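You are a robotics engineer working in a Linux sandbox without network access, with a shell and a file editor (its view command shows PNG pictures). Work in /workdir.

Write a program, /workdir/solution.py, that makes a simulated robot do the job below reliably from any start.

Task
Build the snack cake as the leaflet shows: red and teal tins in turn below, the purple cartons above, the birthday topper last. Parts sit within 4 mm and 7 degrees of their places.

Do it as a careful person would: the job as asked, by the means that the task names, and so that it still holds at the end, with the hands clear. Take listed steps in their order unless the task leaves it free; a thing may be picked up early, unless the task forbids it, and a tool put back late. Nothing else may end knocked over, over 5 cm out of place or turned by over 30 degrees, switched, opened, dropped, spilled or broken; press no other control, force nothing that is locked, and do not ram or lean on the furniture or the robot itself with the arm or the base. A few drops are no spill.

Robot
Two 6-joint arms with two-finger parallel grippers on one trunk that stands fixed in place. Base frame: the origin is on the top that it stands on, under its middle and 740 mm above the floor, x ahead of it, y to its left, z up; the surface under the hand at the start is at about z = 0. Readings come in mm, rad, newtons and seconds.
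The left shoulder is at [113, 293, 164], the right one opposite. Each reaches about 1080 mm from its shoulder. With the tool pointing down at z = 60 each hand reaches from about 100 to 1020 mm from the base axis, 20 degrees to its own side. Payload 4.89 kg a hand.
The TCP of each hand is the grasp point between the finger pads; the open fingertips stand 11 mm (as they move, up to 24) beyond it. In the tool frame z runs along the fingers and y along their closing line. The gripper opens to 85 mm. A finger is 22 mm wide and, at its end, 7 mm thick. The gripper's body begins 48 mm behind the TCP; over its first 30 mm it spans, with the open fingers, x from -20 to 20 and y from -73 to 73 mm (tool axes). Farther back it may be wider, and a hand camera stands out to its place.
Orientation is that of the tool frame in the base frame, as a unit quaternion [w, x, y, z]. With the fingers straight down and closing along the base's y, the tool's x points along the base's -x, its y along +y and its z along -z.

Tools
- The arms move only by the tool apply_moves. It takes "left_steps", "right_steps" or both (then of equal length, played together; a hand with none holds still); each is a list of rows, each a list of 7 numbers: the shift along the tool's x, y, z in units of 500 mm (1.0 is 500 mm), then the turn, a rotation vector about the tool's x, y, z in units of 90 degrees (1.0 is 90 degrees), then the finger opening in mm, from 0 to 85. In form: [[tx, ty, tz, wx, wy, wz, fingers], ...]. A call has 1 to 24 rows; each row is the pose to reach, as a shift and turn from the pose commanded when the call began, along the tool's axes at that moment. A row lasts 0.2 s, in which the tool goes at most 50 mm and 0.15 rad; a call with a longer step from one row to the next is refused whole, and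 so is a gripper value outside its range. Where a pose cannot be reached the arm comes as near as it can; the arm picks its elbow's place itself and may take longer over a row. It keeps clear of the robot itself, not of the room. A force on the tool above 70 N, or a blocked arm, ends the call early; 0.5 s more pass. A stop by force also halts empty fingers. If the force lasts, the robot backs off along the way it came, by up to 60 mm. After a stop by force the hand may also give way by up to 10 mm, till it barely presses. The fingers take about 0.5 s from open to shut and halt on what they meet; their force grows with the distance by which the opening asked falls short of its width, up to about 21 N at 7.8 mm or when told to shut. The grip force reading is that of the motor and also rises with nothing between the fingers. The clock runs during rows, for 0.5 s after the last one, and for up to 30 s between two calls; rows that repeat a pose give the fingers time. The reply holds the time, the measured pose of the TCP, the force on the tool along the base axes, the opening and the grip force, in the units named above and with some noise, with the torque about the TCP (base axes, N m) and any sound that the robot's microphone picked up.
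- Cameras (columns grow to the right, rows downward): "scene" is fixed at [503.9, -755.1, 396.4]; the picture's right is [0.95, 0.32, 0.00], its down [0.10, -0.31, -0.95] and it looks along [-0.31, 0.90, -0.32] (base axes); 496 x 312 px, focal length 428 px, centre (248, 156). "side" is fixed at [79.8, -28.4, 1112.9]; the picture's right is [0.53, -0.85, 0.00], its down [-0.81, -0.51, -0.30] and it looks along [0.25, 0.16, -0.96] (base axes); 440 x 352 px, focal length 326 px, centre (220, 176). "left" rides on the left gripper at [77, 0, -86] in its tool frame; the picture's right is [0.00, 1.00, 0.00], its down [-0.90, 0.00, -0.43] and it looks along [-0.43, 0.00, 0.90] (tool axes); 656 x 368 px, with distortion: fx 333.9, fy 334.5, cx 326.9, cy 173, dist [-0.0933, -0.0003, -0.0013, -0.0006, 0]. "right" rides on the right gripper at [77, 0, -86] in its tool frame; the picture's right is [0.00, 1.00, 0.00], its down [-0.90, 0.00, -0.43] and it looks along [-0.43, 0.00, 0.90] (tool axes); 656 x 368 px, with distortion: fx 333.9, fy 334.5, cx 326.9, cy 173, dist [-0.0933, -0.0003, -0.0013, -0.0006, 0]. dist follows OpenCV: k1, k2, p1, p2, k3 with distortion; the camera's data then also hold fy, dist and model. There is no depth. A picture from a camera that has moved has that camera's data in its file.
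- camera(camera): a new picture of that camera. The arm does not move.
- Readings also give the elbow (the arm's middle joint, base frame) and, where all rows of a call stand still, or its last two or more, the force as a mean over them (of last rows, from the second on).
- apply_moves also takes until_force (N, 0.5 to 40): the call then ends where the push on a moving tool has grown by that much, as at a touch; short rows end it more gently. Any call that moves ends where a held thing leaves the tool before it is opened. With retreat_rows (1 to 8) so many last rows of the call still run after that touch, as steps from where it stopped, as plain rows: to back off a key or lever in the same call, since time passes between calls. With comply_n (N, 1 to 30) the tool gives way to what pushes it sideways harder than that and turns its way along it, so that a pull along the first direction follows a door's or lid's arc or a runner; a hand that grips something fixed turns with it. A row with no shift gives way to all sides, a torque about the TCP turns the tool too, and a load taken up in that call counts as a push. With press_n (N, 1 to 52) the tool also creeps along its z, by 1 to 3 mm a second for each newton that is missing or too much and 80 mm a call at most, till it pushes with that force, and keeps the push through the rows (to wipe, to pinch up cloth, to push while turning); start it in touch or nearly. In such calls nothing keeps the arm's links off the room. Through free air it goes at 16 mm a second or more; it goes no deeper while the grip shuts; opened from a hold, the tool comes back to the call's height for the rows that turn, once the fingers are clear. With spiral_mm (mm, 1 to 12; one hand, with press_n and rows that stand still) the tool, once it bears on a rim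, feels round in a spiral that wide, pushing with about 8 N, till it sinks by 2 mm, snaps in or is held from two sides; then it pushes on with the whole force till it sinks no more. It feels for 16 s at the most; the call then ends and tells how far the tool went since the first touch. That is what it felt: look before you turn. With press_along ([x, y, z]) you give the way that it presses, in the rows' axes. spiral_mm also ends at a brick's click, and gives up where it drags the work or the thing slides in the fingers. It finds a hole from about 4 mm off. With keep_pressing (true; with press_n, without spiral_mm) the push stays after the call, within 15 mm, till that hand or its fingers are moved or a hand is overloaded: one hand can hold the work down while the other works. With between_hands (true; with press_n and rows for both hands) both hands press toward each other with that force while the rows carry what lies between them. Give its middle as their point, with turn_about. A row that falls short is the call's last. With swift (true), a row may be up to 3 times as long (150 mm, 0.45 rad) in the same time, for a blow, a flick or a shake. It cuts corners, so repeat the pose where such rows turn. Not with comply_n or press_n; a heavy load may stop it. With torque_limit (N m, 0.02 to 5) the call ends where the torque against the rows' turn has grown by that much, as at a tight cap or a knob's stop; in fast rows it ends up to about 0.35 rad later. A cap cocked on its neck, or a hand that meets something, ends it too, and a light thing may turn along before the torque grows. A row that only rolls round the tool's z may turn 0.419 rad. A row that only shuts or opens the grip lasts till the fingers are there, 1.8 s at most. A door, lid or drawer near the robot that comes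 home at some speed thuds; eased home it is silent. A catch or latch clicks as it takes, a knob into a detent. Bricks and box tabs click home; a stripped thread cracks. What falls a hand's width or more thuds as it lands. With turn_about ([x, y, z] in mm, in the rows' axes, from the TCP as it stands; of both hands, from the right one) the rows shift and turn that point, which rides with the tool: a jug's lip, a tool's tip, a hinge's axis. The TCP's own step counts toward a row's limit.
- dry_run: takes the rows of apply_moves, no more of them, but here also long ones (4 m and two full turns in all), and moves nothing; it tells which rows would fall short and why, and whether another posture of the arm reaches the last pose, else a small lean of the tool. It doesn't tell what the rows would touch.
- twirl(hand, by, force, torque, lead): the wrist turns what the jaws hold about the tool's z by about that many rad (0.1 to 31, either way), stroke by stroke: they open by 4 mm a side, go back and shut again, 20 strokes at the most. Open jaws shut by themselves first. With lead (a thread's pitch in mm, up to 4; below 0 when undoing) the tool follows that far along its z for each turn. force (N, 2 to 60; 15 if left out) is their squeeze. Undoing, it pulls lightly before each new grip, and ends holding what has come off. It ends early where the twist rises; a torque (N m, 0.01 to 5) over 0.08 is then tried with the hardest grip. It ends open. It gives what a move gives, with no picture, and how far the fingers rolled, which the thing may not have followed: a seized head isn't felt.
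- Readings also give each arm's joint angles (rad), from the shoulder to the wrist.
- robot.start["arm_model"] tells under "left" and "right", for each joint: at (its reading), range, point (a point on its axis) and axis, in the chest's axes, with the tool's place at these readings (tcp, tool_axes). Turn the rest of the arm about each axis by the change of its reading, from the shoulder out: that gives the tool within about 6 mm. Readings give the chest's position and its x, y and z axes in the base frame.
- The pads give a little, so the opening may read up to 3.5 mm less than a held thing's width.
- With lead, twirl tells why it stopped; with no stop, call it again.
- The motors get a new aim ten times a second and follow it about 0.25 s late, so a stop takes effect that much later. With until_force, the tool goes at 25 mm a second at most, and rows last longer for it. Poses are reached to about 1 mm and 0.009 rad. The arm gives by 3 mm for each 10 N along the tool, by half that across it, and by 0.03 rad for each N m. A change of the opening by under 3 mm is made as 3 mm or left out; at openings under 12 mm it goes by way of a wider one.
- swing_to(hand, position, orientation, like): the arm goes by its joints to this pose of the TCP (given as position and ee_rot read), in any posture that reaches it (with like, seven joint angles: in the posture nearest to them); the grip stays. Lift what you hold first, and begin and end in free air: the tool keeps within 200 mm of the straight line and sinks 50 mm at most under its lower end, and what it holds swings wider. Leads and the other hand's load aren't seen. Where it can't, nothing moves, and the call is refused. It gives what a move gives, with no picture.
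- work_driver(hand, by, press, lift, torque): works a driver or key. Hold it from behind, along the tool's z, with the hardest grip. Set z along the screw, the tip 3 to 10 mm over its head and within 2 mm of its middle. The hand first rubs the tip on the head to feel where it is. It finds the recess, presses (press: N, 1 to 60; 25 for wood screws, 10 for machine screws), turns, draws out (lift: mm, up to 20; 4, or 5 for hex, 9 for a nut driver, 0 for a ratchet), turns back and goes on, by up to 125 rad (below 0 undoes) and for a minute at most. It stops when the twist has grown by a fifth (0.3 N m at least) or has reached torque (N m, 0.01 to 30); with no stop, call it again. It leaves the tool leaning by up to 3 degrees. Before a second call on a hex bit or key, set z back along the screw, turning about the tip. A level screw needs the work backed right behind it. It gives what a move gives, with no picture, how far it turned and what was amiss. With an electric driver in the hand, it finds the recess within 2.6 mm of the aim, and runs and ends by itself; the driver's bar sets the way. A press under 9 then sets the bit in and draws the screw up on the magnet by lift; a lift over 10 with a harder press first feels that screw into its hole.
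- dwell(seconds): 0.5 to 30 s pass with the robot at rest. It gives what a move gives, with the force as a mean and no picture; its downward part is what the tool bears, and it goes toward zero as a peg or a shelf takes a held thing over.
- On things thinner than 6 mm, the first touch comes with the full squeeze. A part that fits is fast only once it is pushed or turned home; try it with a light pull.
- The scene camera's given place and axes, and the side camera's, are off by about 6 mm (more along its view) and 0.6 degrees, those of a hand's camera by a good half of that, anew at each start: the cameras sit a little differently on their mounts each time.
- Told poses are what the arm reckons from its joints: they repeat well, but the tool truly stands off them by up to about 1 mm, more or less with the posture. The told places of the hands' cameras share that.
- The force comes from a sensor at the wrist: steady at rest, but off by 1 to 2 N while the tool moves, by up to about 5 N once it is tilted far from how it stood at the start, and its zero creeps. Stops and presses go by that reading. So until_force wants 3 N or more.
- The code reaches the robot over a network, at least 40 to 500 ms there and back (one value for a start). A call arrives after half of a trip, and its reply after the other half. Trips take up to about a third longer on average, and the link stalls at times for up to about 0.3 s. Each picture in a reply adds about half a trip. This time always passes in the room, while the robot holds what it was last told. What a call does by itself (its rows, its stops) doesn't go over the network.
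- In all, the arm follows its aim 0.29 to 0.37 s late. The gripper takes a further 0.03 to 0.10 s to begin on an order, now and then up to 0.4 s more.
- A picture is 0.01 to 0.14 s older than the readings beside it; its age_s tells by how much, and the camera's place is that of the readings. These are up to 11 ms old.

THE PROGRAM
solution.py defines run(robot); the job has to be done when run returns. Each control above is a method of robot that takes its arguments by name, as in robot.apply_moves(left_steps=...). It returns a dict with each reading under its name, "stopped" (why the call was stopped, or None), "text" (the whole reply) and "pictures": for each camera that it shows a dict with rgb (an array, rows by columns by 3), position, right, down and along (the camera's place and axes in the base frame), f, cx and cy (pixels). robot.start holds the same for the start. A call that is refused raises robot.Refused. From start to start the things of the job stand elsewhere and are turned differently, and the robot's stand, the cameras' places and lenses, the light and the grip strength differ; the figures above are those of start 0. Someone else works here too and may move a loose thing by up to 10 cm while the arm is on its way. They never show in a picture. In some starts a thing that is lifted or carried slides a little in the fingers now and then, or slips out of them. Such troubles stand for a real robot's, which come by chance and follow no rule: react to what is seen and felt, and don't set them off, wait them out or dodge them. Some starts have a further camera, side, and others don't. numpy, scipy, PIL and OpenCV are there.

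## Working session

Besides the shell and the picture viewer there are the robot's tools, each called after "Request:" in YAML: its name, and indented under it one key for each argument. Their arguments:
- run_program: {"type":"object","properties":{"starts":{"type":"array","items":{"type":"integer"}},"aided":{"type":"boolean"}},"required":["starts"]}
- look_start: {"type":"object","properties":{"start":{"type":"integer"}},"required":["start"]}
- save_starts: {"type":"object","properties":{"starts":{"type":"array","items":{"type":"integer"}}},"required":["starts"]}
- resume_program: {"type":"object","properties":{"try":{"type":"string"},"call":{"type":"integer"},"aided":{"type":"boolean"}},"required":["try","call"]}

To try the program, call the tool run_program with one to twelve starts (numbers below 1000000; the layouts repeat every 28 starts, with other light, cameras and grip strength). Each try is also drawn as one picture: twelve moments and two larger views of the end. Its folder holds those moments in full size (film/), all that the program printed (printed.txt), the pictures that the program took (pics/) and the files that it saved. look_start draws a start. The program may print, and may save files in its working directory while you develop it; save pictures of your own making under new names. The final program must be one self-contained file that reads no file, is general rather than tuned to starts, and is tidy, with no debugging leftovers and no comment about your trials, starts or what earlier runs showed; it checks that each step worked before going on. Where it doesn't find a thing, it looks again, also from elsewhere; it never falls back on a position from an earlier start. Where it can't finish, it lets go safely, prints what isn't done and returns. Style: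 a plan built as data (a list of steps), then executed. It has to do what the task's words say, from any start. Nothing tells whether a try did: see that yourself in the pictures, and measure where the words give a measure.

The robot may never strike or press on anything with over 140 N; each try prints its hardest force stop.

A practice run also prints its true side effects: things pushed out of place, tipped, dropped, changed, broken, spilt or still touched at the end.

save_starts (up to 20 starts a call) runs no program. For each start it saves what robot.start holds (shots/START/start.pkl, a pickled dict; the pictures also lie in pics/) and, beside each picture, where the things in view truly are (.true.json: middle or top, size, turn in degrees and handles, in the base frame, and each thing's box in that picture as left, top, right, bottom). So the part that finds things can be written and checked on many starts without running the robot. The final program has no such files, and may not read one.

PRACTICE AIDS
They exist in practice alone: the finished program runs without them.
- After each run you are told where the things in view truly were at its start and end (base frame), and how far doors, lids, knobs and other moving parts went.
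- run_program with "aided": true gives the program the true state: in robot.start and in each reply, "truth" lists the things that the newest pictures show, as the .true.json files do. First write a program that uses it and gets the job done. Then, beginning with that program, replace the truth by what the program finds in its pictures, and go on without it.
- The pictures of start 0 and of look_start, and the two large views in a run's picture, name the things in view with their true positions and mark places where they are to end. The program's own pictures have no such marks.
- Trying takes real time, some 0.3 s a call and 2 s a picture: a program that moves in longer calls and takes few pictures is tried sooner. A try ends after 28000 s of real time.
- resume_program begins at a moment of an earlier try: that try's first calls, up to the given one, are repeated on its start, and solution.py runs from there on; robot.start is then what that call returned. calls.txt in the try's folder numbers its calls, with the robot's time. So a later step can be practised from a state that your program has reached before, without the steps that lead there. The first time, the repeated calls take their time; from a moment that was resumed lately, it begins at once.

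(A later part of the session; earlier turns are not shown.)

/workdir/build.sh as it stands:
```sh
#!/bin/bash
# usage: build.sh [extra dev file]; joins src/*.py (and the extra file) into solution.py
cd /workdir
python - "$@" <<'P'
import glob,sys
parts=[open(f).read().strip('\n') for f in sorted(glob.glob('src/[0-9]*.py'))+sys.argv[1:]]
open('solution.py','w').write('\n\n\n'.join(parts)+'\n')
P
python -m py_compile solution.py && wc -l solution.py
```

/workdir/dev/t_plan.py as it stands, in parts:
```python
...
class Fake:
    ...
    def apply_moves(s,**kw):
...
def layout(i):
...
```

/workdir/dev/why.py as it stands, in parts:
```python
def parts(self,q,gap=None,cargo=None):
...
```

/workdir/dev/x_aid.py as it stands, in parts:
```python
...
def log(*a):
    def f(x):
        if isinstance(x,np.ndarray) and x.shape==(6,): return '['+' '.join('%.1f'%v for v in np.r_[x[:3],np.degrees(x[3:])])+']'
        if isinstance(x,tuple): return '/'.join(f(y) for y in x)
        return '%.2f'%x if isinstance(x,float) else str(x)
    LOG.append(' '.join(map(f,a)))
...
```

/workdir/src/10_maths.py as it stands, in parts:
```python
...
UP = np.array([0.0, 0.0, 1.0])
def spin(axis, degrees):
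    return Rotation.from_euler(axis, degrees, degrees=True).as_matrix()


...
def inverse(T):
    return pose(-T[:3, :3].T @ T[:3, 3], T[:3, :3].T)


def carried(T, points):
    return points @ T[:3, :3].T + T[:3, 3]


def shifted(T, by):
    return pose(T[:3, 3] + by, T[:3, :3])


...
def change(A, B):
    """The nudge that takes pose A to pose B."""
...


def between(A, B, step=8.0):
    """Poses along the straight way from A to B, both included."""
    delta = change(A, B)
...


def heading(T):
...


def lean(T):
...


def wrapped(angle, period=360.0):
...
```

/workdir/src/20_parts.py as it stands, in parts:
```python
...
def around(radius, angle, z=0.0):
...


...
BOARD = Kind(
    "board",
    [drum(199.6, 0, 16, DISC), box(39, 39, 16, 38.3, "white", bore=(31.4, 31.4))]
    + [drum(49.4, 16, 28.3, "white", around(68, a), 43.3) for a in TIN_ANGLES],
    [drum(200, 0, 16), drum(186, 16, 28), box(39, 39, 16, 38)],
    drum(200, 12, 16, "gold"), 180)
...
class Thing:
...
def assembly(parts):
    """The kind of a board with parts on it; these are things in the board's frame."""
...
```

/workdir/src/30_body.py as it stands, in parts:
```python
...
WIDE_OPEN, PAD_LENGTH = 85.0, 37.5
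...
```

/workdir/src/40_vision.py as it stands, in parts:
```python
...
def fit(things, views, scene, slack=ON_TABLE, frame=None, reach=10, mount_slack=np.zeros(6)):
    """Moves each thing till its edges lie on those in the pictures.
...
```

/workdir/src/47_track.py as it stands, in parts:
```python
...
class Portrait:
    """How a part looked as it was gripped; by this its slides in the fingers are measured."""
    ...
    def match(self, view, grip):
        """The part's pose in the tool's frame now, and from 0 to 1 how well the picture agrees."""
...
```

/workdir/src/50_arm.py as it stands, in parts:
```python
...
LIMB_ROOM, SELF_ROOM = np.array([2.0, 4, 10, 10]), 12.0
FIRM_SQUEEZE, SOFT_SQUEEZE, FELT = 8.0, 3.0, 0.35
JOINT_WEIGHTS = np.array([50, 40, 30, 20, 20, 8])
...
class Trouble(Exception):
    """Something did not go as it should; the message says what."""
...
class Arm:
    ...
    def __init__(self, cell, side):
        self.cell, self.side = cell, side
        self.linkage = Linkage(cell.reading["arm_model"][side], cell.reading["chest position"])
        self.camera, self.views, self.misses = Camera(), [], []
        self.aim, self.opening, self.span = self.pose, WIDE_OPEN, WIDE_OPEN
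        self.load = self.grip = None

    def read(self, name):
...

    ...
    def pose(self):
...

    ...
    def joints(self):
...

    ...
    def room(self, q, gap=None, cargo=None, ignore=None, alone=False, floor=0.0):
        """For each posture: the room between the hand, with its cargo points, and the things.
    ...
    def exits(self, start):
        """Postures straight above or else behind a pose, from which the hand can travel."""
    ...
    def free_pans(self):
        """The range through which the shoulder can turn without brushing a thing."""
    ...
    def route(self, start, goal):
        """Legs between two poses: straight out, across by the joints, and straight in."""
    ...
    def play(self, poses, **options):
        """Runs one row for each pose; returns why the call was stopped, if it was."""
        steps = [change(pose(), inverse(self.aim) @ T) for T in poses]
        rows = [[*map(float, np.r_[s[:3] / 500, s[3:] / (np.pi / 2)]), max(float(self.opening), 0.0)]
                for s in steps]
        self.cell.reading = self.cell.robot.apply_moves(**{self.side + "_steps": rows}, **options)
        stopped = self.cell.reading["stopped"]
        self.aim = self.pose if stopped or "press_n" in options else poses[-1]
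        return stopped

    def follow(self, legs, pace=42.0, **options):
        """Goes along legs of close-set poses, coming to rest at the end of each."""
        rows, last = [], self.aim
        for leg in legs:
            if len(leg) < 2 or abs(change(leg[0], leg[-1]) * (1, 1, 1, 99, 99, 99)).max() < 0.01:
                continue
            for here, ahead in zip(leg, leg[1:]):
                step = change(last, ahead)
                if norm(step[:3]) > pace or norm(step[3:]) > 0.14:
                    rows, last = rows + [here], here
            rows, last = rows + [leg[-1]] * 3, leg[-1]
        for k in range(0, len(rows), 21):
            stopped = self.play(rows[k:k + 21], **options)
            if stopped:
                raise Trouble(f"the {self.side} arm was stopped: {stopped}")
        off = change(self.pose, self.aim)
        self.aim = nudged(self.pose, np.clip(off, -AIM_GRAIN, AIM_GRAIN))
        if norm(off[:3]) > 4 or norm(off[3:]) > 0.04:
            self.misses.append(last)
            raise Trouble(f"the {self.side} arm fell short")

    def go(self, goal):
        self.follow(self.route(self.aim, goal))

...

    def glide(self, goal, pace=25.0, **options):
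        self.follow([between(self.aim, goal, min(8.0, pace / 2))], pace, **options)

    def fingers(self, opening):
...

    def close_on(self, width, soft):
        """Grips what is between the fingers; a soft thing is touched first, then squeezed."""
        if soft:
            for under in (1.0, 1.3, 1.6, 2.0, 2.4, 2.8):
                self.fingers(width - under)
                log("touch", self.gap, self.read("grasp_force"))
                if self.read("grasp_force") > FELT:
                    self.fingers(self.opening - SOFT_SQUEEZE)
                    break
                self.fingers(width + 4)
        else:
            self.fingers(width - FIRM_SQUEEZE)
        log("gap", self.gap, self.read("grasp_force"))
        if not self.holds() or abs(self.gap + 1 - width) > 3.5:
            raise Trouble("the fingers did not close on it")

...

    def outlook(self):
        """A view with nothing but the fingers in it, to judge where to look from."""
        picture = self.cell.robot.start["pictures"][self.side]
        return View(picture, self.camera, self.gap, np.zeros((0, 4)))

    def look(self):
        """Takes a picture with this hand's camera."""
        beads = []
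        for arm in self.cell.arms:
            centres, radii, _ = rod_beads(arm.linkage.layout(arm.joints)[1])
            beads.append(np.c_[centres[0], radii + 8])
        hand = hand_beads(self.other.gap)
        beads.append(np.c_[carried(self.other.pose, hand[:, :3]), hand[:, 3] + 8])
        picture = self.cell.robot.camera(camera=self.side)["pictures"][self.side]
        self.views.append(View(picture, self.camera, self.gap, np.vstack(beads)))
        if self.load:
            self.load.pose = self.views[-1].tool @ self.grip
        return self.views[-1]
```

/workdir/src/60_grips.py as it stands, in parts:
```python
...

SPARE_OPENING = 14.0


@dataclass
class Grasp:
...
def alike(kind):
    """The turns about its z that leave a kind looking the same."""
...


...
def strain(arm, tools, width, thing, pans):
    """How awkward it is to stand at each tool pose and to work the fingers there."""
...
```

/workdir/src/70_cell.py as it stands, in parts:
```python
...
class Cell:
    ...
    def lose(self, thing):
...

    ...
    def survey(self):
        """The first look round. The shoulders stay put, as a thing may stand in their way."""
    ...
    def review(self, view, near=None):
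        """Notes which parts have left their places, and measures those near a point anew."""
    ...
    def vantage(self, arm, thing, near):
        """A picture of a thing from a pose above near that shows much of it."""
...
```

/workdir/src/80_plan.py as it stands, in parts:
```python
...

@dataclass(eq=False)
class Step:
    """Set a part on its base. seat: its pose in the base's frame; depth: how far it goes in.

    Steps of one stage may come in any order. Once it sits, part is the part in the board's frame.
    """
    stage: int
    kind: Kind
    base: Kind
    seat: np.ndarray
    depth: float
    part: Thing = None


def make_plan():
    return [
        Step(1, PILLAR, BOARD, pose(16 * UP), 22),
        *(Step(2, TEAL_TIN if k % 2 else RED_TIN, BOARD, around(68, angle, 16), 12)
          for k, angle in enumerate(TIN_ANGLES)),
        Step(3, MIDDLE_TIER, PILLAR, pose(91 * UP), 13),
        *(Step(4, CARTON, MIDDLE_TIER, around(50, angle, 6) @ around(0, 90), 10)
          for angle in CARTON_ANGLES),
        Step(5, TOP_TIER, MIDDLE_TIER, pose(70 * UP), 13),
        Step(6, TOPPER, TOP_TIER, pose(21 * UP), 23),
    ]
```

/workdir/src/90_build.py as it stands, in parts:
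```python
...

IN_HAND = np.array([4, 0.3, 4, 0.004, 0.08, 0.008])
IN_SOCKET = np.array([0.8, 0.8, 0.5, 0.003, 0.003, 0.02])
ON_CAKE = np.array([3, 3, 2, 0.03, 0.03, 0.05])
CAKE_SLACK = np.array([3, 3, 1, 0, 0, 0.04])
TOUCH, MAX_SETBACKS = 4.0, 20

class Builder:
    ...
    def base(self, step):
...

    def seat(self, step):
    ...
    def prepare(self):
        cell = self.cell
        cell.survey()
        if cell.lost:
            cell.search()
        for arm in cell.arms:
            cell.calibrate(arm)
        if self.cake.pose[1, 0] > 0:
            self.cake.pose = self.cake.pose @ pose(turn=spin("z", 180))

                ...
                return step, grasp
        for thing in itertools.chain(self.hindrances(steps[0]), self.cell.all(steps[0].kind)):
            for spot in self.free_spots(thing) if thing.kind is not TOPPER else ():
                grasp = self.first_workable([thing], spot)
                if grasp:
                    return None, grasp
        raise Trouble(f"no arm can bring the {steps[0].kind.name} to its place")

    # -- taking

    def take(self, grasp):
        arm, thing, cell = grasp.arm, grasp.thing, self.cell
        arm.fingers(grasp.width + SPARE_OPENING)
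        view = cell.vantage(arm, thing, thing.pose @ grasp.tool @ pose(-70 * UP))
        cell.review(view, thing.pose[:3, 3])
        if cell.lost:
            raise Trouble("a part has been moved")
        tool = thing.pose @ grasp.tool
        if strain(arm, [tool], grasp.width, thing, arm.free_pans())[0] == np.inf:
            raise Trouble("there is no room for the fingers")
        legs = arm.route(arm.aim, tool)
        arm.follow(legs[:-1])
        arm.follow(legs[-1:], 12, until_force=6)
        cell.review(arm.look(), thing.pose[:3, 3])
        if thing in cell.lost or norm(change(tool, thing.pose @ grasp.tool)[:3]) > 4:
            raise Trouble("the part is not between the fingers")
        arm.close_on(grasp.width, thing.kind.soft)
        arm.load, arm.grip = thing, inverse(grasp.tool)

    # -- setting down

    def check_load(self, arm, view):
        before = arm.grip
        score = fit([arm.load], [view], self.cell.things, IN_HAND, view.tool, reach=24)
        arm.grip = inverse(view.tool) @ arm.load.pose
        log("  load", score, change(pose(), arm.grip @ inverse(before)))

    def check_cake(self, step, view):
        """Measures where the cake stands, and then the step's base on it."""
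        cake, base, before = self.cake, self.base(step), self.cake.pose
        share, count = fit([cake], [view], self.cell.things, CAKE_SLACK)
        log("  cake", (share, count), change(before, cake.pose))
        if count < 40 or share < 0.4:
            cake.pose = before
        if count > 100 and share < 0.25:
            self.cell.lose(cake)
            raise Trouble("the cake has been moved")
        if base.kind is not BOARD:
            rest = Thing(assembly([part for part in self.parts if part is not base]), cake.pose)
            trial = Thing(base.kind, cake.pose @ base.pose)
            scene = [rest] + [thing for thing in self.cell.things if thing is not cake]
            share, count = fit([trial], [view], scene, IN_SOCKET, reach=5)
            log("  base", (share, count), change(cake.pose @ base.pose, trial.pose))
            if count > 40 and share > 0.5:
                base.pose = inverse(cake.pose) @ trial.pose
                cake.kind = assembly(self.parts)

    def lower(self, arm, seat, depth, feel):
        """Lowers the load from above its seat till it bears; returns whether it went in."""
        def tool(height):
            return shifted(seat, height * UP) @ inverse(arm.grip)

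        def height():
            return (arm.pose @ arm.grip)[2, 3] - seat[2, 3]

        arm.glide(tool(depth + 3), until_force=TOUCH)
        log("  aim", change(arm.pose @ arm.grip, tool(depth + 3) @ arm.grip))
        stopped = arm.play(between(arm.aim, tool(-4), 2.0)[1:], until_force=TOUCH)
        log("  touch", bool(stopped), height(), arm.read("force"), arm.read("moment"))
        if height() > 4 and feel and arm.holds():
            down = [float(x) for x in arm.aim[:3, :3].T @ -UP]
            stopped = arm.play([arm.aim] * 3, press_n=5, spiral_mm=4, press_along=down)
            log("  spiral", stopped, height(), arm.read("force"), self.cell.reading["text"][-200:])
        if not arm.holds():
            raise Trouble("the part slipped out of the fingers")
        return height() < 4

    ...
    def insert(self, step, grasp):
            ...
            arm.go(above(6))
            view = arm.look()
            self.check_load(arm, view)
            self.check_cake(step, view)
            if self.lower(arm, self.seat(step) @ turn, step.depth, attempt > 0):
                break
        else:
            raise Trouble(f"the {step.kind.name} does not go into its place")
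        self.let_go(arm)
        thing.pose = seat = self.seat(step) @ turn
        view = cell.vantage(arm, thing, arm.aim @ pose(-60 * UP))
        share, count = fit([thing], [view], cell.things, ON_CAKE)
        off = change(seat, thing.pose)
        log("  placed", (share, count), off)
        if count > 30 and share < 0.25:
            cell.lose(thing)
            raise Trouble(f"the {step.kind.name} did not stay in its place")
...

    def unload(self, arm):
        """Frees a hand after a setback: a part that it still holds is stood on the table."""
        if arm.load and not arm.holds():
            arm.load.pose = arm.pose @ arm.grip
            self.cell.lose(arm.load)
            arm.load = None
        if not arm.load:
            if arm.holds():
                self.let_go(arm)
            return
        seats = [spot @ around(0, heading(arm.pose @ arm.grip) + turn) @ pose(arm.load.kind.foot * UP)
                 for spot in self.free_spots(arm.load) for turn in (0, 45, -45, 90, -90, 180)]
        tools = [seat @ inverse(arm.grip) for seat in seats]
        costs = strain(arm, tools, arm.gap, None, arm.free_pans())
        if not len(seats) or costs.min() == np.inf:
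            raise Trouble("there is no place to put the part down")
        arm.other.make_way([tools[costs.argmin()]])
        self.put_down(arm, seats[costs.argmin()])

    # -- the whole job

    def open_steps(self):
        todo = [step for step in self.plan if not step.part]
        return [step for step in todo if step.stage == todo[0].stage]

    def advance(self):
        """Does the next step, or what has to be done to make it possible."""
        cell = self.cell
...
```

```bash
cd /workdir && python - <<'E'
import re
def sub(f,a,b):
    s=open(f).read();assert s.count(a)==1,(f,a,s.count(a));open(f,'w').write(s.replace(a,b))
f='src/50_arm.py'
sub(f,'FIRM_SQUEEZE, SOFT_SQUEEZE, FELT = 8.0, 3.0, 0.35','FIRM_SQUEEZE, SOFT_SQUEEZE, SPARE_OPENING = 8.0, 3.0, 14.0\nFELT, LIGHT_GRIP, STRONG_HAND, RECOGNISED = 0.45, 1.9, 27.0, 0.4')
sub('src/60_grips.py','SPARE_OPENING = 14.0\n\n\n','')
sub(f,'''        self.load = self.grip = None
''','''        self.load = self.grip = self.portrait = self.strength = None
        self.tracked = False
''')
sub(f,'''        self.cell.reading = self.cell.robot.apply_moves(**{self.side + "_steps": rows}, **options)
''','''        try:
            self.cell.reading = self.cell.robot.apply_moves(**{self.side + "_steps": rows}, **options)
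        except self.cell.robot.Refused as refusal:
            raise Trouble(f"a move was refused: {refusal}") from refusal
''')
sub(f,'''        """Goes along legs of close-set poses, coming to rest at the end of each."""''','''        """Goes along legs of close-set poses, coming to rest at the end of each.

        Returns whether it got to the end; only with until_force it may stop before.
        """''')
sub(f,'norm(step[3:]) > 0.14:','norm(step[3:]) > min(pace / 80, 0.14):')
sub(f,'''            if stopped:
                raise Trouble(f"the {self.side} arm was stopped: {stopped}")
''','''            if stopped and "until_force" in options:
                log("  stop", k, stopped[:90])
                return False
            if stopped:
                raise Trouble(f"the {self.side} arm was stopped: {stopped}")
''')
sub(f,'''arm fell short")
''','''arm fell short")
        return True
''')
sub(f,'''    def glide(self, goal, pace=25.0, **options):
        self.follow([between(self.aim, goal, min(8.0, pace / 2))], pace, **options)
''','''    def glide(self, goals, pace=25.0, **options):
        """Goes straight from each pose to the next."""
        legs = [between(a, b, min(8.0, pace / 3)) for a, b in zip([self.aim, *goals], goals)]
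        return self.follow(legs, pace, **options)

    def withdraw(self):
        """Lifts the hand from among the things."""
        for q in self.exits(self.aim)[:1]:
            self.glide(self.linkage.layout(q)[0], 42)
''')
s=open(f).read();a=s.index('    def close_on');b=s.index('    def outlook')
s=s[:a]+'''    def gauge(self):
        """Shuts the empty fingers to learn how hard they grip."""
        self.fingers(0)
        self.strength = float(self.read("grasp_force"))
        self.fingers(WIDE_OPEN)

    def close_on(self, width, soft):
        """Grips what is between the fingers.

        They creep up on a soft thing. A weak hand then squeezes; a strong one would crush it so.
        """
        if soft:
            strong, under = self.strength > STRONG_HAND, 1.0
            for attempt in range(10):
                self.fingers(width - under)
                force = self.read("grasp_force")
                log("  touch", under, self.gap, force)
                if force > (LIGHT_GRIP - attempt / 12 if strong else FELT):
                    break
                under += 0.25 if force < FELT else 0.08
                self.fingers(width + 4)
            if not strong and self.holds():
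                self.fingers(self.opening - SOFT_SQUEEZE)
        else:
            self.fingers(width - FIRM_SQUEEZE)
        log("  gap", self.gap, self.read("grasp_force"))
        if not self.holds() or abs(self.gap + 1 - width) > 3.5:
            raise Trouble("the fingers did not close on it")

    def holds(self):
        return self.read("grasp_force") > FELT and self.gap > 2

    def let_go(self):
        self.load = None
        self.fingers(min(self.gap + SPARE_OPENING, WIDE_OPEN))

'''+s[b:]
s=s.replace('''        if self.load:
            self.load.pose = self.views[-1].tool @ self.grip
        return''','''        if self.load:
            grip, score = self.portrait.match(self.views[-1], self.grip)
            log("  load", score, change(self.grip, grip), self.read("grasp_force"))
            self.tracked = score > RECOGNISED
            self.grip = grip if self.tracked else self.grip
            self.load.pose = self.views[-1].tool @ self.grip
        return''').replace('"""Takes a picture with this hand\'s camera."""','"""Takes a picture with this hand\'s camera, and measures in it how the load is held."""')
open(f,'w').write(s)

f='src/80_plan.py'
sub(f,'''    Steps of one stage may come in any order. Once it sits, part is the part in the board's frame.
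''','''    tip: by how many degrees it is tipped to find a socket that has no chamfer.
    Steps of one stage may come in any order. Once it sits, part is the part in the board's frame.
''')
sub(f,'    depth: float\n','    depth: float\n    tip: float = 0.0\n')
sub(f,'pose(16 * UP), 22)','pose(16 * UP), 22, 8)')
sub(f,'angle, 16), 12)','angle, 16), 12, 12)')
sub(f,'around(0, 90), 10)','around(0, 90), 10, 10)')

f='src/90_build.py'
s=open(f).read()
a=s.index('    # -- taking');b=s.index('    def check_cake');c=s.index('    def lower');d=s.index('    def unload');e=s.index('    # -- the whole job')
s=s[:a]+'''    # -- taking

    def take(self, grasp):
        arm, thing, cell = grasp.arm, grasp.thing, self.cell
        arm.withdraw()
        arm.fingers(grasp.width + SPARE_OPENING)
        view = cell.vantage(arm, thing, thing.pose @ grasp.tool @ pose(-70 * UP))
        cell.review(view, thing.pose[:3, 3])
        if cell.lost:
            raise Trouble("a part has been moved")
        tool = thing.pose @ grasp.tool
        if strain(arm, [tool], grasp.width, thing, arm.free_pans())[0] == np.inf:
            raise Trouble("there is no room for the fingers")
        legs = arm.route(arm.aim, tool)
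        arm.follow(legs[:-1])
        if not arm.follow(legs[-1:], 12, until_force=6):
            raise Trouble("the hand met something on its way down")
        cell.review(arm.look(), thing.pose[:3, 3])
        if thing in cell.lost or norm(change(tool, thing.pose @ grasp.tool)[:3]) > 4:
            raise Trouble("the part is not between the fingers")
        arm.close_on(grasp.width, thing.kind.soft)
        view = arm.look()
        before = thing.pose = shifted(thing.pose, view.tool[:3, 1] * carried(
            inverse(view.tool), (thing.pose @ grasp.tool)[:3, 3])[1] * -1)
        score = fit([thing], [view], cell.things, GRIPPED, reach=5)
        log("  gripped", score, change(before, thing.pose), thing.pose[2, 3])
        arm.load, arm.grip, arm.portrait = thing, inverse(view.tool) @ thing.pose, Portrait(view, thing)

    # -- setting down

'''+s[b:c]+'''    def measure(self, arm, step, view):
        if not arm.tracked:
            raise Trouble(f"the {step.kind.name} has slipped")
        self.check_cake(step, view)

    def ways_in(self, arm, step):
        """Ways for the load from above its seat into it, in the seat's frame; the roomiest first.

        A tipped part dips its lowest corner into the socket, leans it on the wall and rights itself.
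        """
        foot, rim = step.kind.hull[0], step.depth
        if not step.tip:
            return [[pose((rim + 3) * UP), pose(-2 * UP)]]
        if foot.round:
            sides = [spin("z", angle)[:, 0] for angle in range(0, 360, 45)]
        else:
            sides = [np.array([x, y, 0]) for x in (-1, 1) for y in (-1, 1)]
        return [[pose(side * (foot.half + out) + height * UP,
                      Rotation.from_rotvec(share * step.tip * np.cross(UP, side), True).as_matrix())
                 @ pose(-side * foot.half)
                 for out, height, share in ((-2.5, rim + 3, 1), (-2.5, rim - 1.5, 1), (1.5, rim - 2.5, 1),
                                            (1.2, rim - 4, 0), (0, -1.5, 0))] for side in sides]

    def elbow_room(self, arm, seat, way):
        """The room that the hand and the load's top have along a way in."""
        cargo = arm.cargo()
        top = cargo[carried(inverse(arm.grip), cargo)[:, 2] > 30]
        q = arm.linkage.joints([seat @ T @ inverse(arm.grip) for T in way[:3]])
        return min(arm.room(q, cargo=top).min(), 10) - norm(np.nan_to_num(q[0] - arm.joints))

    def insert(self, step, grasp):
        arm, cell, thing = grasp.arm, self.cell, grasp.thing
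        turn = around(0, heading(inverse(self.seat(step)) @ grasp.seat))
        if step.kind.period:
            turn = min(alike(step.kind), key=lambda t: abs(wrapped(heading(t) - heading(turn))))

        def tool(offset):
            return self.seat(step) @ turn @ offset @ inverse(arm.grip)

        for attempt in range(4):
            self.measure(arm, step, cell.vantage(arm, self.cake, tool(pose((step.depth + 18) * UP))))
            arm.go(tool(pose((step.depth + 8) * UP)))
            self.measure(arm, step, arm.look())
            ways = self.ways_in(arm, step)
            rooms = np.array([self.elbow_room(arm, self.seat(step) @ turn, way) for way in ways])
            order = np.argsort(-rooms)[:max((rooms > 1).sum(), 1)]
            arm.glide([tool(T) for T in ways[order[attempt % len(order)]]], 3, until_force=TOUCH)
            arm.look()
            off = change(self.seat(step) @ turn, thing.pose)
            log("  in", order[attempt % len(order)], rooms.max(), off, arm.read("force"))
            if arm.tracked and off[2] < 3.5 and lean(thing.pose) < 5:
                break
            arm.glide([shifted(arm.aim, (step.depth + 12) * UP)], 8)
        else:
            raise Trouble(f"the {step.kind.name} does not go into its place")
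        arm.let_go()
        thing.pose = seat = self.seat(step) @ turn
        view = cell.vantage(arm, thing, arm.aim @ pose(-60 * UP))
        share, count = fit([thing], [view], cell.things, ON_CAKE)
        off = change(seat @ step.kind.tell.frame, thing.pose @ step.kind.tell.frame)
        log("  placed", (share, count), off)
        if count > 30 and share < 0.25:
            cell.lose(thing)
            raise Trouble(f"the {step.kind.name} did not stay in its place")
        if norm(off[:3]) > 4 or norm(off[3:]) > 0.11:
            raise Trouble(f"the {step.kind.name} does not sit right")
        step.part = Thing(step.kind, self.base(step).pose @ step.seat @ turn)
        self.parts.append(step.part)
        cell.things.remove(thing)
        self.cake.kind = assembly(self.parts)

    def put_down(self, arm, seat):
        """Stands the load on the table."""
        thing, cell = arm.load, self.cell
        cell.vantage(arm, Thing(BOARD, seat), shifted(seat, 60 * UP) @ inverse(arm.grip))
        arm.go(shifted(seat, 25 * UP) @ inverse(arm.grip))
        arm.look()
        arm.glide([shifted(seat, -2 * UP) @ inverse(arm.grip)], 4, until_force=4)
        arm.look()
        log("  down", change(seat, thing.pose))
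        arm.let_go()
        thing.pose = seat
        cell.review(cell.vantage(arm, thing, arm.aim @ pose(-60 * UP)), seat[:3, 3])

'''+s[d:]
s=s.replace('self.let_go(arm)','arm.let_go()').replace('IN_HAND = np.array([4, 0.3, 4, 0.004, 0.08, 0.008])\n','GRIPPED = np.array([1, 1, 0.1, 0, 0, 0.05])\n').replace('TOUCH, MAX_SETBACKS = 4.0, 20','TOUCH, MAX_SETBACKS = 6.0, 20')
s=s.replace('''        cell = self.cell
        cell.survey()
''','''        cell = self.cell
        for arm in cell.arms:
            arm.gauge()
        log("strength", [arm.strength for arm in cell.arms])
        cell.survey()
''')
open(f,'w').write(s)
E
sed -i 's/^MAX_SETBACKS.*//' dev/x_aid.py; echo 'MAX_SETBACKS=5' >> dev/x_aid.py; ./build.sh dev/x_aid.py
```

```text
1730 solution.py
```

Request:
run_program:
  starts: [0,3,1]
  aided: true

```text
start 0: the program ran to its end; ended at 910 s after 364 calls; force stops 0; side effects: none; picture: runs/038_start0/film.png
truly, at the start (base frame, mm): round cake board middle [364.0, 71.0, 19.0], turned 19.0 degrees; square pillar middle [432.0, 532.0, 52.0], turned 123.0 degrees; red wafer roll tin middle [188.0, 414.0, 45.0], turned 19.0 degrees; teal wafer roll tin middle [224.0, 309.0, 45.0], turned -145.0 degrees; red wafer roll tin middle [344.0, 267.0, 45.0], turned 29.0 degrees; teal wafer roll tin middle [339.0, 477.0, 45.0], turned 79.0 degrees; red wafer roll tin middle [421.0, 238.0, 45.0], turned 90.0 degrees; teal wafer roll tin middle [316.0, 395.0, 45.0], turned 19.0 degrees; middle tier middle [382.0, -205.0, 42.0], turned 20.0 degrees; plum drop carton middle [148.0, 14.0, 31.0], turned 158.0 degrees; plum drop carton middle [242.0, 229.0, 31.0], turned 176.0 degrees; plum drop carton middle [109.0, -280.0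, 31.0], turned -138.0 degrees; plum drop carton middle [122.0, -196.0, 31.0], turned 5.0 degrees; top tier middle [101.0, -110.0, 22.0], turned -161.0 degrees; birthday topper middle [526.0, 317.0, 57.0], turned -80.0 degrees; leaflet middle [613.0, -8.0, 133.0], turned -91.0 degrees
truly, at the end (base frame, mm): round cake board middle [363.0, 70.0, 19.0], turned 19.0 degrees; square pillar middle [363.0, 70.0, 68.0], turned 110.0 degrees; red wafer roll tin middle [377.0, 136.0, 61.0], turned 119.0 degrees; teal wafer roll tin middle [312.0, 113.0, 61.0], turned -142.0 degrees; red wafer roll tin middle [300.0, 47.0, 61.0], turned 34.0 degrees; teal wafer roll tin middle [351.0, 3.0, 61.0], turned 83.0 degrees; red wafer roll tin middle [415.0, 25.0, 61.0], turned 94.0 degrees; teal wafer roll tin middle [428.0, 91.0, 61.0], turned 23.0 degrees; middle tier middle [363.0, 70.0, 147.0], turned 22.0 degrees; plum drop carton middle [382.0, 24.0, 142.0], turned -158.0 degrees; plum drop carton middle [409.0, 88.0, 142.0], turned -68.0 degrees; plum drop carton middle [344.0, 116.0, 142.0], turned -158.0 degrees; plum drop carton middle [316.0, 51.0, 142.0], turned -68.0 degrees; top tier middle [363.0, 70.0, 197.0], turned -158.0 degrees; birthday topper middle [364.0, 68.0, 247.0], turned -65.0 degrees; yellow t-shirt middle [307.0, -719.0, 32.0], its own corners (two of the hem, then the upper outer ends) [[386.0, -714.0, 1.0], [314.0, -723.0, 1.0], [258.0, -621.0, 1.0], [362.0, -796.0, 1.0]], the middle of its top edge [223.0, -697.0, 5.0], 20% lying open

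start 3: the program ran to its end; ended at 821 s after 416 calls; force stops 0; side effects: none; picture: runs/038_start3/film.png
truly, at the start (base frame, mm): round cake board middle [304.0, 120.0, 19.0], turned -90.0 degrees; square pillar middle [423.0, 310.0, 52.0], turned 118.0 degrees; red wafer roll tin middle [448.0, 162.0, 45.0], turned 97.0 degrees; teal wafer roll tin middle [273.0, 294.0, 45.0], turned 173.0 degrees; red wafer roll tin middle [498.0, 345.0, 45.0], turned -113.0 degrees; teal wafer roll tin middle [294.0, 462.0, 45.0], turned 49.0 degrees; red wafer roll tin middle [192.0, 336.0, 45.0], turned 170.0 degrees; teal wafer roll tin middle [592.0, 343.0, 45.0], turned -34.0 degrees; middle tier middle [321.0, -130.0, 42.0], turned -88.0 degrees; plum drop carton middle [449.0, 235.0, 31.0], turned -9.0 degrees; plum drop carton middle [248.0, -15.0, 31.0], turned -164.0 degrees; plum drop carton middle [198.0, -87.0, 31.0], turned 157.0 degrees; plum drop carton middle [209.0, -239.0, 31.0], turned 161.0 degrees; top tier middle [410.0, -290.0, 22.0], turned 8.0 degrees; birthday topper middle [381.0, 386.0, 57.0], turned -107.0 degrees; leaflet middle [616.0, 32.0, 133.0], turned -93.0 degrees
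truly, at the end (base frame, mm): round cake board middle [304.0, 120.0, 19.0], turned -90.0 degrees; square pillar middle [303.0, 120.0, 68.0], turned 90.0 degrees; red wafer roll tin middle [362.0, 154.0, 61.0], turned 111.0 degrees; teal wafer roll tin middle [244.0, 86.0, 61.0], turned 172.0 degrees; red wafer roll tin middle [304.0, 53.0, 61.0], turned -112.0 degrees; teal wafer roll tin middle [304.0, 188.0, 61.0], turned 19.0 degrees; red wafer roll tin middle [245.0, 154.0, 61.0], turned 167.0 degrees; teal wafer roll tin middle [362.0, 85.0, 61.0], turned -35.0 degrees; middle tier middle [303.0, 120.0, 147.0], turned -89.0 degrees; plum drop carton middle [353.0, 120.0, 142.0], turned -89.0 degrees; plum drop carton middle [304.0, 70.0, 142.0], turned -179.0 degrees; plum drop carton middle [253.0, 119.0, 142.0], turned -89.0 degrees; plum drop carton middle [302.0, 170.0, 142.0], turned -179.0 degrees; top tier middle [303.0, 119.0, 197.0], turned 91.0 degrees; birthday topper middle [381.0, 386.0, 57.0], turned -107.0 degrees; topper holder middle [381.0, 386.0, 15.0], turned 73.0 degrees
truly, parts that move: ceiling light switch rocker turns from -7 (shut) to 7 (open) degrees: 7 at the start, 7 to 7 on the way, 7 at the end

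start 1: the program ran to its end; ended at 856 s after 435 calls; force stops 0; side effects: none; picture: runs/038_start1/film.png
truly, at the start (base frame, mm): round cake board middle [372.0, 93.0, 19.0], turned -147.0 degrees; square pillar middle [491.0, 276.0, 52.0], turned 25.0 degrees; red wafer roll tin middle [290.0, 319.0, 45.0], turned -23.0 degrees; teal wafer roll tin middle [327.0, 418.0, 45.0], turned -9.0 degrees; red wafer roll tin middle [207.0, 468.0, 45.0], turned 151.0 degrees; teal wafer roll tin middle [362.0, 527.0, 45.0], turned -22.0 degrees; red wafer roll tin middle [185.0, 162.0, 45.0], turned -161.0 degrees; teal wafer roll tin middle [384.0, 305.0, 45.0], turned 100.0 degrees; middle tier middle [396.0, -189.0, 42.0], turned -3.0 degrees; plum drop carton middle [129.0, 36.0, 31.0], turned 159.0 degrees; plum drop carton middle [100.0, -271.0, 31.0], turned 143.0 degrees; plum drop carton middle [105.0, -173.0, 31.0], turned 148.0 degrees; plum drop carton middle [250.0, -160.0, 31.0], turned -75.0 degrees; top tier middle [407.0, -347.0, 22.0], turned 96.0 degrees; birthday topper middle [428.0, 422.0, 57.0], turned -113.0 degrees; leaflet middle [624.0, 100.0, 133.0], turned -90.0 degrees
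truly, at the end (base frame, mm): round cake board middle [370.0, 92.0, 19.0], turned -147.0 degrees; square pillar middle [369.0, 92.0, 68.0], turned 33.0 degrees; red wafer roll tin middle [313.0, 54.0, 61.0], turned -20.0 degrees; teal wafer roll tin middle [310.0, 123.0, 61.0], turned -5.0 degrees; red wafer roll tin middle [365.0, 160.0, 61.0], turned 153.0 degrees; teal wafer roll tin middle [374.0, 25.0, 61.0], turned -18.0 degrees; red wafer roll tin middle [430.0, 61.0, 61.0], turned -158.0 degrees; teal wafer roll tin middle [427.0, 128.0, 61.0], turned 103.0 degrees; middle tier middle [369.0, 92.0, 147.0], turned 34.0 degrees; plum drop carton middle [397.0, 51.0, 142.0], turned -146.0 degrees; plum drop carton middle [341.0, 134.0, 142.0], turned 34.0 degrees; plum drop carton middle [327.0, 65.0, 142.0], turned 125.0 degrees; plum drop carton middle [411.0, 120.0, 142.0], turned -58.0 degrees; top tier middle [369.0, 92.0, 197.0], turned 125.0 degrees; birthday topper middle [369.0, 92.0, 247.0], turned -144.0 degrees; leaflet middle [624.0, 100.0, 133.0], turned -90.0 degrees
truly, parts that move: ceiling light switch rocker turns from -7 (shut) to 7 (open) degrees: 7 at the start, 7 to 7 on the way, 7 at the end
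```

```bash
cd /workdir; for s in 0 3 1; do echo "--- $s"; grep -E "^(==|TROUBLE|strength|  in |  gap|  stop|  placed|  down|Trace|gone)" runs/038_start$s/log.txt | cut -c1-150 | sed 's/ #.*//' | awk '/^==/{printf "\n"} {printf "%s |", $0}'; echo; done
```

```text
--- 0
strength [17.0, 12.1] |
== pillar True left 2.62 0.00 144.60 |  gap 30.00 21.0 |  stop 21 stopped in row 6 (left hand): the force on the tool changed by as much as was asked; the c |  in 0 9.72 [-1.3 -2.1 18.8 0.1 0.2 0.0] [0.3 0.3 0.3] |  stop 21 stopped in row 6 (left hand): the force on the tool changed by as much as was asked; the c |  in 0 9.71 [-1.0 -2.0 18.5 -0.2 -0.0 0.1] [ 0.6  0.4 -0.3] |  stop 21 stopped in row 6 (left hand): the force on the tool changed by as much as was asked; the c |  in 2 9.71 [1.4 -1.0 18.9 0.2 0.3 0.3] [-1.   0.9  0.1] |  in 1 9.71 [-0.1 -0.4 -0.4 0.1 -0.1 0.4] [-0.7  0.4  3.8] |  placed 0.88/180 [-0.1 -0.5 0.1 -1.2 0.8 0.4] |
== red tin True left 2.29 0.00 242.90 |  gap 40.50 5.5 |  stop 21 stopped in row 10 (left hand): the force on the tool changed by as much as was asked; the  |  in 1 9.73 [-0.5 0.5 -0.2 0.8 0.9 -0.1] [0.5 0.2 0.6] |  placed 0.85/199 [-0.6 -0.1 -0.9 0.5 0.2 -0.0] |
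== teal tin True left 3.10 0.00 288.70 |  gap 41.10 5.9 |  in 5 9.71 [0.5 0.4 -0.3 0.6 -0.4 0.1] [0.3 0.4 4. ] |  placed 0.68/205 [-1.6 -0.5 0.8 -0.8 2.4 0.1] |
== teal tin True left 3.08 0.00 335.00 |  gap 40.50 6.1 |  in 1 9.71 [0.3 -0.2 -0.7 0.2 -0.0 0.2] [0.4 0.  3. ] |  placed 0.59/192 [-0.0 -0.4 -1.1 -0.5 0.2 -0.0] |
== red tin True left 2.84 0.00 382.30 |  gap 40.50 5.5 |  in 5 9.70 [0.7 -0.3 -0.1 0.3 -0.3 0.1] [1.6 0.4 4.7] |  placed 0.83/207 [0.4 -0.2 0.5 -0.1 0.1 0.0] |
== red tin True left 16.79 45.00 427.40 |  gap 40.80 5.8 |  stop 21 stopped in row 9 (left hand): the force on the tool changed by as much as was asked; the c |  in 3 9.72 [-0.6 1.8 2.5 2.4 0.4 0.2] [ 0.4 -0.7  1. ] |  placed 0.86/201 [-0.1 1.0 1.4 0.1 0.3 0.0] |
== teal tin True left 9.37 15.00 477.00 |  gap 40.80 6.0 |  in 1 9.71 [0.1 -0.6 -1.4 -0.0 -0.4 -0.4] [-0.2  0.5  0.7] |  placed 0.71/201 [-0.4 1.5 0.3 3.2 0.5 -0.1] |
== middle tier True right 3.12 0.00 530.50 |  gap 26.10 20.2 |  in 0 9.99 [-0.4 0.4 -0.3 -0.2 -0.1 -0.0] [ 0.3 -0.5  2.3] |  placed 0.95/784 [-0.2 0.6 -0.2 0.0 -0.1 0.2] |
== carton True left 2.92 0.00 575.50 |  gap 34.50 5.6 |  in 0 9.66 [-0.1 -0.4 -1.7 0.0 0.1 0.1] [-0.2 -0.1  0.5] |  placed 0.77/87 [-0.6 -0.3 -1.6 0.1 0.2 0.1] |
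== carton True left 3.98 0.00 627.10 |  gap 34.50 4.9 |  in 2 9.67 [0.2 -0.6 -1.7 -0.0 -0.0 0.2] [ 0.5 -0.2  0.8] |  placed 0.82/89 [0.0 -0.3 -0.8 0.8 -0.6 0.2] |
== carton True right 8.09 15.00 682.60 |  gap 34.50 4.4 |  in 0 9.70 [-0.3 1.3 -1.1 -0.2 -0.1 0.3] [-0.1 -0.7  0.5] |  placed 0.92/84 [-0.3 0.2 -0.5 0.1 0.0 -0.3] |
== carton True right 20.94 45.00 734.10 |  gap 18.90 5.7 |  in 1 9.74 [-1.5 0.2 0.6 -0.3 0.5 0.4] [ 0.1 -2.8  4.2] |  placed 0.85/110 [-1.7 1.5 0.8 4.1 0.3 1.2] |
== top tier True left 5.95 0.00 792.10 |  gap 26.40 20.6 |  in 0 5.09 [0.4 -0.5 -1.0 -0.2 0.4 -0.1] [-0.2  0.6  2.9] |  placed 0.82/247 [0.2 -0.3 -0.7 -0.1 0.1 0.5] |
== topper True left 4.87 30.00 842.40 |TROUBLE the part is not between the fingers |
== topper True left 4.85 30.00 857.10 |TROUBLE the part is not between the fingers |
== topper True left 4.85 30.00 871.40 |  gap 3.90 17.0 |  in 0 5.71 [-0.9 1.4 -3.1 1.5 0.8 0.2] [ 0.9 -1.2  1. ] |  placed 0.89/65 [1.8 -2.9 -1.8 0.9 0.5 1.3] |
--- 3
strength [35.1, 29.9] |
== pillar True left 2.86 0.00 130.60 |  gap 30.00 42.3 |  in 3 9.70 [-0.0 -0.1 -1.7 0.1 0.0 -0.1] [-0.5  0.   0.1] |  placed 0.79/182 [-0.3 -0.2 -0.2 0.5 0.2 -0.3] |
== teal tin True left 2.14 0.00 161.50 |  gap 41.60 2.0 |  in 1 9.70 [-0.5 -0.8 -0.5 -0.1 -0.0 -0.5] [ 0.5 -0.5  2.7] |  placed 0.64/210 [-1.5 0.5 -0.5 1.9 2.3 -0.1] |
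== red tin True left 2.88 0.00 194.00 |  gap 41.20 2.3 |  in 5 9.69 [0.5 0.9 -0.3 0.9 -0.8 0.8] [0.1 1.  3.2] |  placed 0.81/211 [-0.3 -0.2 0.7 -0.9 0.7 0.0] |
== red tin True left 2.83 0.00 231.60 |  gap 41.60 2.1 |  in 0 9.69 [-0.5 0.2 -0.5 0.1 0.0 -0.0] [0.7 0.9 1.8] |  placed 0.81/203 [-0.7 0.1 -0.6 -0.5 0.4 0.0] |
== teal tin True left 3.22 0.00 266.70 |  gap 41.20 2.1 |  in 0 9.69 [-0.4 -0.4 -0.6 -0.0 -0.1 -0.1] [ 1.1 -0.7  2.4] |  placed 0.69/210 [-1.0 0.2 0.3 0.2 0.7 0.0] |
== teal tin True left 7.43 15.00 302.80 |  gap 41.20 2.3 |  in 1 9.72 [-0.5 -0.8 1.4 -1.5 -0.7 -0.1] [0.3 0.1 0.6] |  placed 0.69/185 [-0.4 -0.3 0.4 0.4 0.4 0.0] |
== red tin True left 13.45 30.00 339.10 |  gap 41.60 2.2 |  in 4 9.75 [-1.5 1.9 0.6 0.8 0.2 0.0] [-0.7  0.1 -0.3] |  placed 0.76/188 [0.2 -0.4 0.6 -0.3 0.2 0.0] |
== middle tier True left 3.40 0.00 369.70 |  gap 26.00 42.2 |  in 0 9.98 [-0.2 -0.9 -0.8 -0.2 -0.1 0.0] [-0.3 -0.2  4.8] |  placed 0.79/767 [-0.1 -0.3 -0.5 0.0 -0.1 0.2] |
== carton True left 2.82 0.00 400.60 |  gap 35.20 2.1 |  in 0 9.65 [-0.4 0.2 -1.7 -0.1 -0.2 -0.2] [ 0.  -0.9  1. ] |  placed 0.77/93 [-0.8 -0.3 -1.7 0.1 0.6 -0.4] |
== carton True left 3.38 0.00 445.70 |  gap 35.20 2.3 |  in 1 9.66 [0.3 -0.0 -1.3 0.1 -0.6 -0.1] [0.5 0.4 1.4] |  placed 0.76/97 [0.8 -0.0 -1.2 0.0 -0.4 0.1] |
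== carton True left 3.88 0.00 490.70 |  gap 35.20 1.9 |  in 0 9.65 [-0.3 -0.9 -1.3 0.1 -0.7 0.1] [-0.3 -0.5  0.3] |  placed 0.97/96 [0.7 -0.5 -1.0 0.2 0.0 0.7] |
== carton True right 8.55 15.00 543.30 |  gap 35.60 2.0 |  in 1 9.69 [0.2 -1.5 3.2 -12.4 -0.4 0.2] [0.5 1.5 1.7] |  in 0 9.71 [0.4 0.7 -1.3 0.1 0.1 0.0] [-0.1  0.7 -0.3] |  in 1 9.62 [0.6 0.2 0.8 -8.6 -0.5 0.4] [0.4 1.4 1.8] |  in 0 9.71 [0.2 0.5 -0.8 -0.1 0.0 0.1] [1.4 1.1 1.1] |TROUBLE the carton does not go into its place |  down [1.0 0.9 -1.3 0.2 0.0 -0.1] |
== carton True left 3.68 0.00 648.00 |  gap 35.20 2.0 |  in 0 9.63 [-1.0 -0.2 -1.1 -0.5 -0.1 -0.0] [0.1 0.  0.6] |  placed 0.79/95 [-0.5 0.3 -0.5 0.2 -0.3 0.0] |
== top tier True right 6.44 0.00 704.60 |  gap 26.00 42.5 |TROUBLE the top tier has slipped |  stop 0 stopped in row 9 (right hand): the force on the tool changed by as much as was asked; the  |  down [0.4 0.1 0.9 -0.0 -0.0 -0.4] |
== top tier True left 6.41 0.00 746.50 |  gap 26.00 41.9 |  in 0 4.89 [-0.3 -0.9 -1.0 -0.2 0.1 -0.1] [-0.7 -0.2  2.9] |  placed 0.73/251 [-0.7 -0.9 0.2 0.0 0.2 1.4] |
== topper True left 5.35 30.00 789.10 |TROUBLE the part is not between the fingers |
== topper True left 5.34 30.00 800.80 |TROUBLE the part is not between the fingers |
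== topper True left 5.34 30.00 810.80 |TROUBLE the part is not between the fingers |
--- 1
strength [18.1, 18.8] |
== pillar True left 2.46 0.00 128.70 |  gap 30.00 24.3 |  stop 21 stopped in row 6 (left hand): the force on the tool changed by as much as was asked; the c |  in 0 9.70 [-1.0 -1.6 18.2 0.1 -0.1 0.0] [-0.2  0.2  0.2] |  stop 21 stopped in row 6 (left hand): the force on the tool changed by as much as was asked; the c |  in 0 9.70 [-0.2 -1.2 18.0 -0.2 -0.5 0.2] [0.6 0.9 0.4] |  stop 21 stopped in row 6 (left hand): the force on the tool changed by as much as was asked; the c |  in 2 9.70 [0.7 0.0 16.8 0.1 0.1 -0.2] [-0.2  0.4  0.2] |  stop 21 stopped in row 6 (left hand): the force on the tool changed by as much as was asked; the c |  in 1 9.70 [-1.1 0.2 17.4 -0.0 -0.1 -0.1] [ 0.8 -0.1 -0.1] |TROUBLE the pillar does not go into its place |  down [-0.1 0.0 -0.2 0.2 -0.2 -0.0] |
== pillar True left 2.55 0.00 216.80 |  gap 30.00 24.3 |  stop 21 stopped in row 5 (left hand): the force on the tool changed by as much as was asked; the c |  in 0 9.70 [-0.3 -1.6 19.1 0.1 -0.2 0.1] [0.3 0.9 0.6] |  in 3 9.70 [-1.3 -0.3 -0.3 -0.2 0.1 -0.0] [-0.6  0.7  3.9] |  placed 0.83/162 [-1.0 -0.0 -0.1 1.1 -0.4 0.6] |
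== red tin True left 2.65 0.00 261.70 |  gap 40.30 8.5 |  in 1 9.73 [-0.4 -1.0 -0.8 -0.3 -0.1 -0.2] [ 0.7 -0.8  5.5] |  placed 0.71/208 [-0.0 -0.7 -1.1 0.1 -0.2 0.0] |
== teal tin True left 3.12 0.00 294.70 |  gap 40.10 6.6 |  in 5 9.71 [0.3 1.2 -0.4 1.0 -0.5 -0.2] [0.  0.2 3.3] |  placed 0.77/208 [0.4 1.6 -1.0 0.3 -0.1 -0.0] |
== teal tin True left 2.97 0.00 330.50 |  gap 40.30 7.3 |  in 1 9.72 [0.4 0.4 -0.6 0.4 -0.2 0.1] [1.1 0.3 3.4] |  placed 0.57/189 [0.0 1.5 -1.9 1.2 1.2 -0.3] |
== red tin True left 3.07 0.00 364.00 |  gap 39.60 6.3 |  in 5 9.69 [1.1 -0.1 -0.4 0.3 -1.5 -0.3] [0.2 0.6 3.4] |  placed 0.72/196 [2.2 -0.5 -1.6 0.0 -0.4 -0.0] |
== red tin True left 11.80 30.00 398.00 |  gap 40.30 7.5 |TROUBLE the red tin has slipped |  stop 0 stopped in row 8 (left hand): the force on the tool changed by as much as was asked; the c |  down [-0.8 -0.2 0.1 0.1 -0.1 -0.1] |
== red tin True left 3.10 0.00 439.30 |  gap 40.10 6.7 |  in 0 9.69 [-0.4 -0.5 -0.5 -1.0 -0.1 -0.1] [ 0.1 -0.8  3.7] |  placed 0.81/200 [-0.2 -0.3 -1.1 0.2 0.4 -0.0] |
== teal tin True left 4.22 0.00 472.40 |  gap 40.10 4.8 |  in 4 9.67 [0.7 -0.5 -0.0 -0.1 -0.7 0.2] [ 1.  -0.9  6. ] |  placed 0.68/206 [2.2 -0.4 -2.1 -0.1 -0.2 -0.0] |
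== middle tier True right 3.42 0.00 510.80 |  gap 25.90 24.6 |  in 0 9.99 [0.5 -0.0 -0.7 -0.2 -0.1 -0.0] [ 0.4 -1.1  1.8] |  placed 0.95/730 [0.8 -0.0 -0.1 0.1 -0.0 0.1] |
== carton True left 3.06 0.00 547.30 |  gap 34.10 7.1 |  in 0 9.65 [0.0 -0.2 -1.7 0.3 0.0 0.1] [ 0.5 -0.9  1.5] |  placed 0.90/88 [-0.2 0.6 -0.8 0.2 0.4 -0.4] |
== carton True left 3.71 0.00 590.50 |  gap 34.10 6.1 |  in 2 9.64 [-0.7 0.7 -1.2 0.2 -0.1 0.1] [ 1.1 -0.7  0.8] |  placed 0.93/84 [-1.2 1.0 -0.0 0.2 -0.1 0.0] |
== carton True right 3.72 0.00 632.30 |  gap 34.10 7.0 |  in 3 9.67 [0.3 1.0 -1.1 0.2 -0.2 0.2] [-0.1 -0.6  1. ] |  placed 0.80/85 [-1.2 0.9 0.3 -0.2 0.3 0.0] |
== carton True right 17.13 30.00 673.80 |  gap 34.10 7.7 |TROUBLE the carton has slipped |  stop 0 stopped in row 9 (right hand): the force on the tool changed by as much as was asked; the  |  down [0.0 1.0 0.4 -0.2 -0.5 -0.2] |
== carton True left 2.79 0.00 733.70 |  gap 34.30 5.7 |  in 2 9.66 [-0.2 -0.5 -1.7 -0.0 -0.1 -0.2] [ 0.1 -0.4  1.6] |  placed 0.91/89 [0.0 0.5 0.1 -0.2 -0.1 -0.5] |
== top tier True right 6.41 0.00 781.70 |  gap 25.90 24.6 |  in 0 4.61 [1.2 -0.1 -1.6 -0.3 -0.4 -0.5] [-0.2  0.1  0.1] |  placed 0.94/236 [0.6 -0.0 -0.6 -0.3 0.3 1.4] |
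== topper True left 4.97 30.00 816.80 |  gap 4.10 21.0 |  stop 0 stopped in row 8 (left hand): the force on the tool changed by as much as was asked; the c |  in 0 5.73 [-0.7 -0.4 23.7 0.2 -0.0 -0.2] [-0.9 -0.6  1.4] |  in 0 5.72 [-1.9 -1.9 -0.4 -0.9 1.1 -0.1] [-0.8 -0.3  4.9] |  placed 0.77/66 [0.9 0.2 -1.5 -0.5 -0.0 -0.4] |
```

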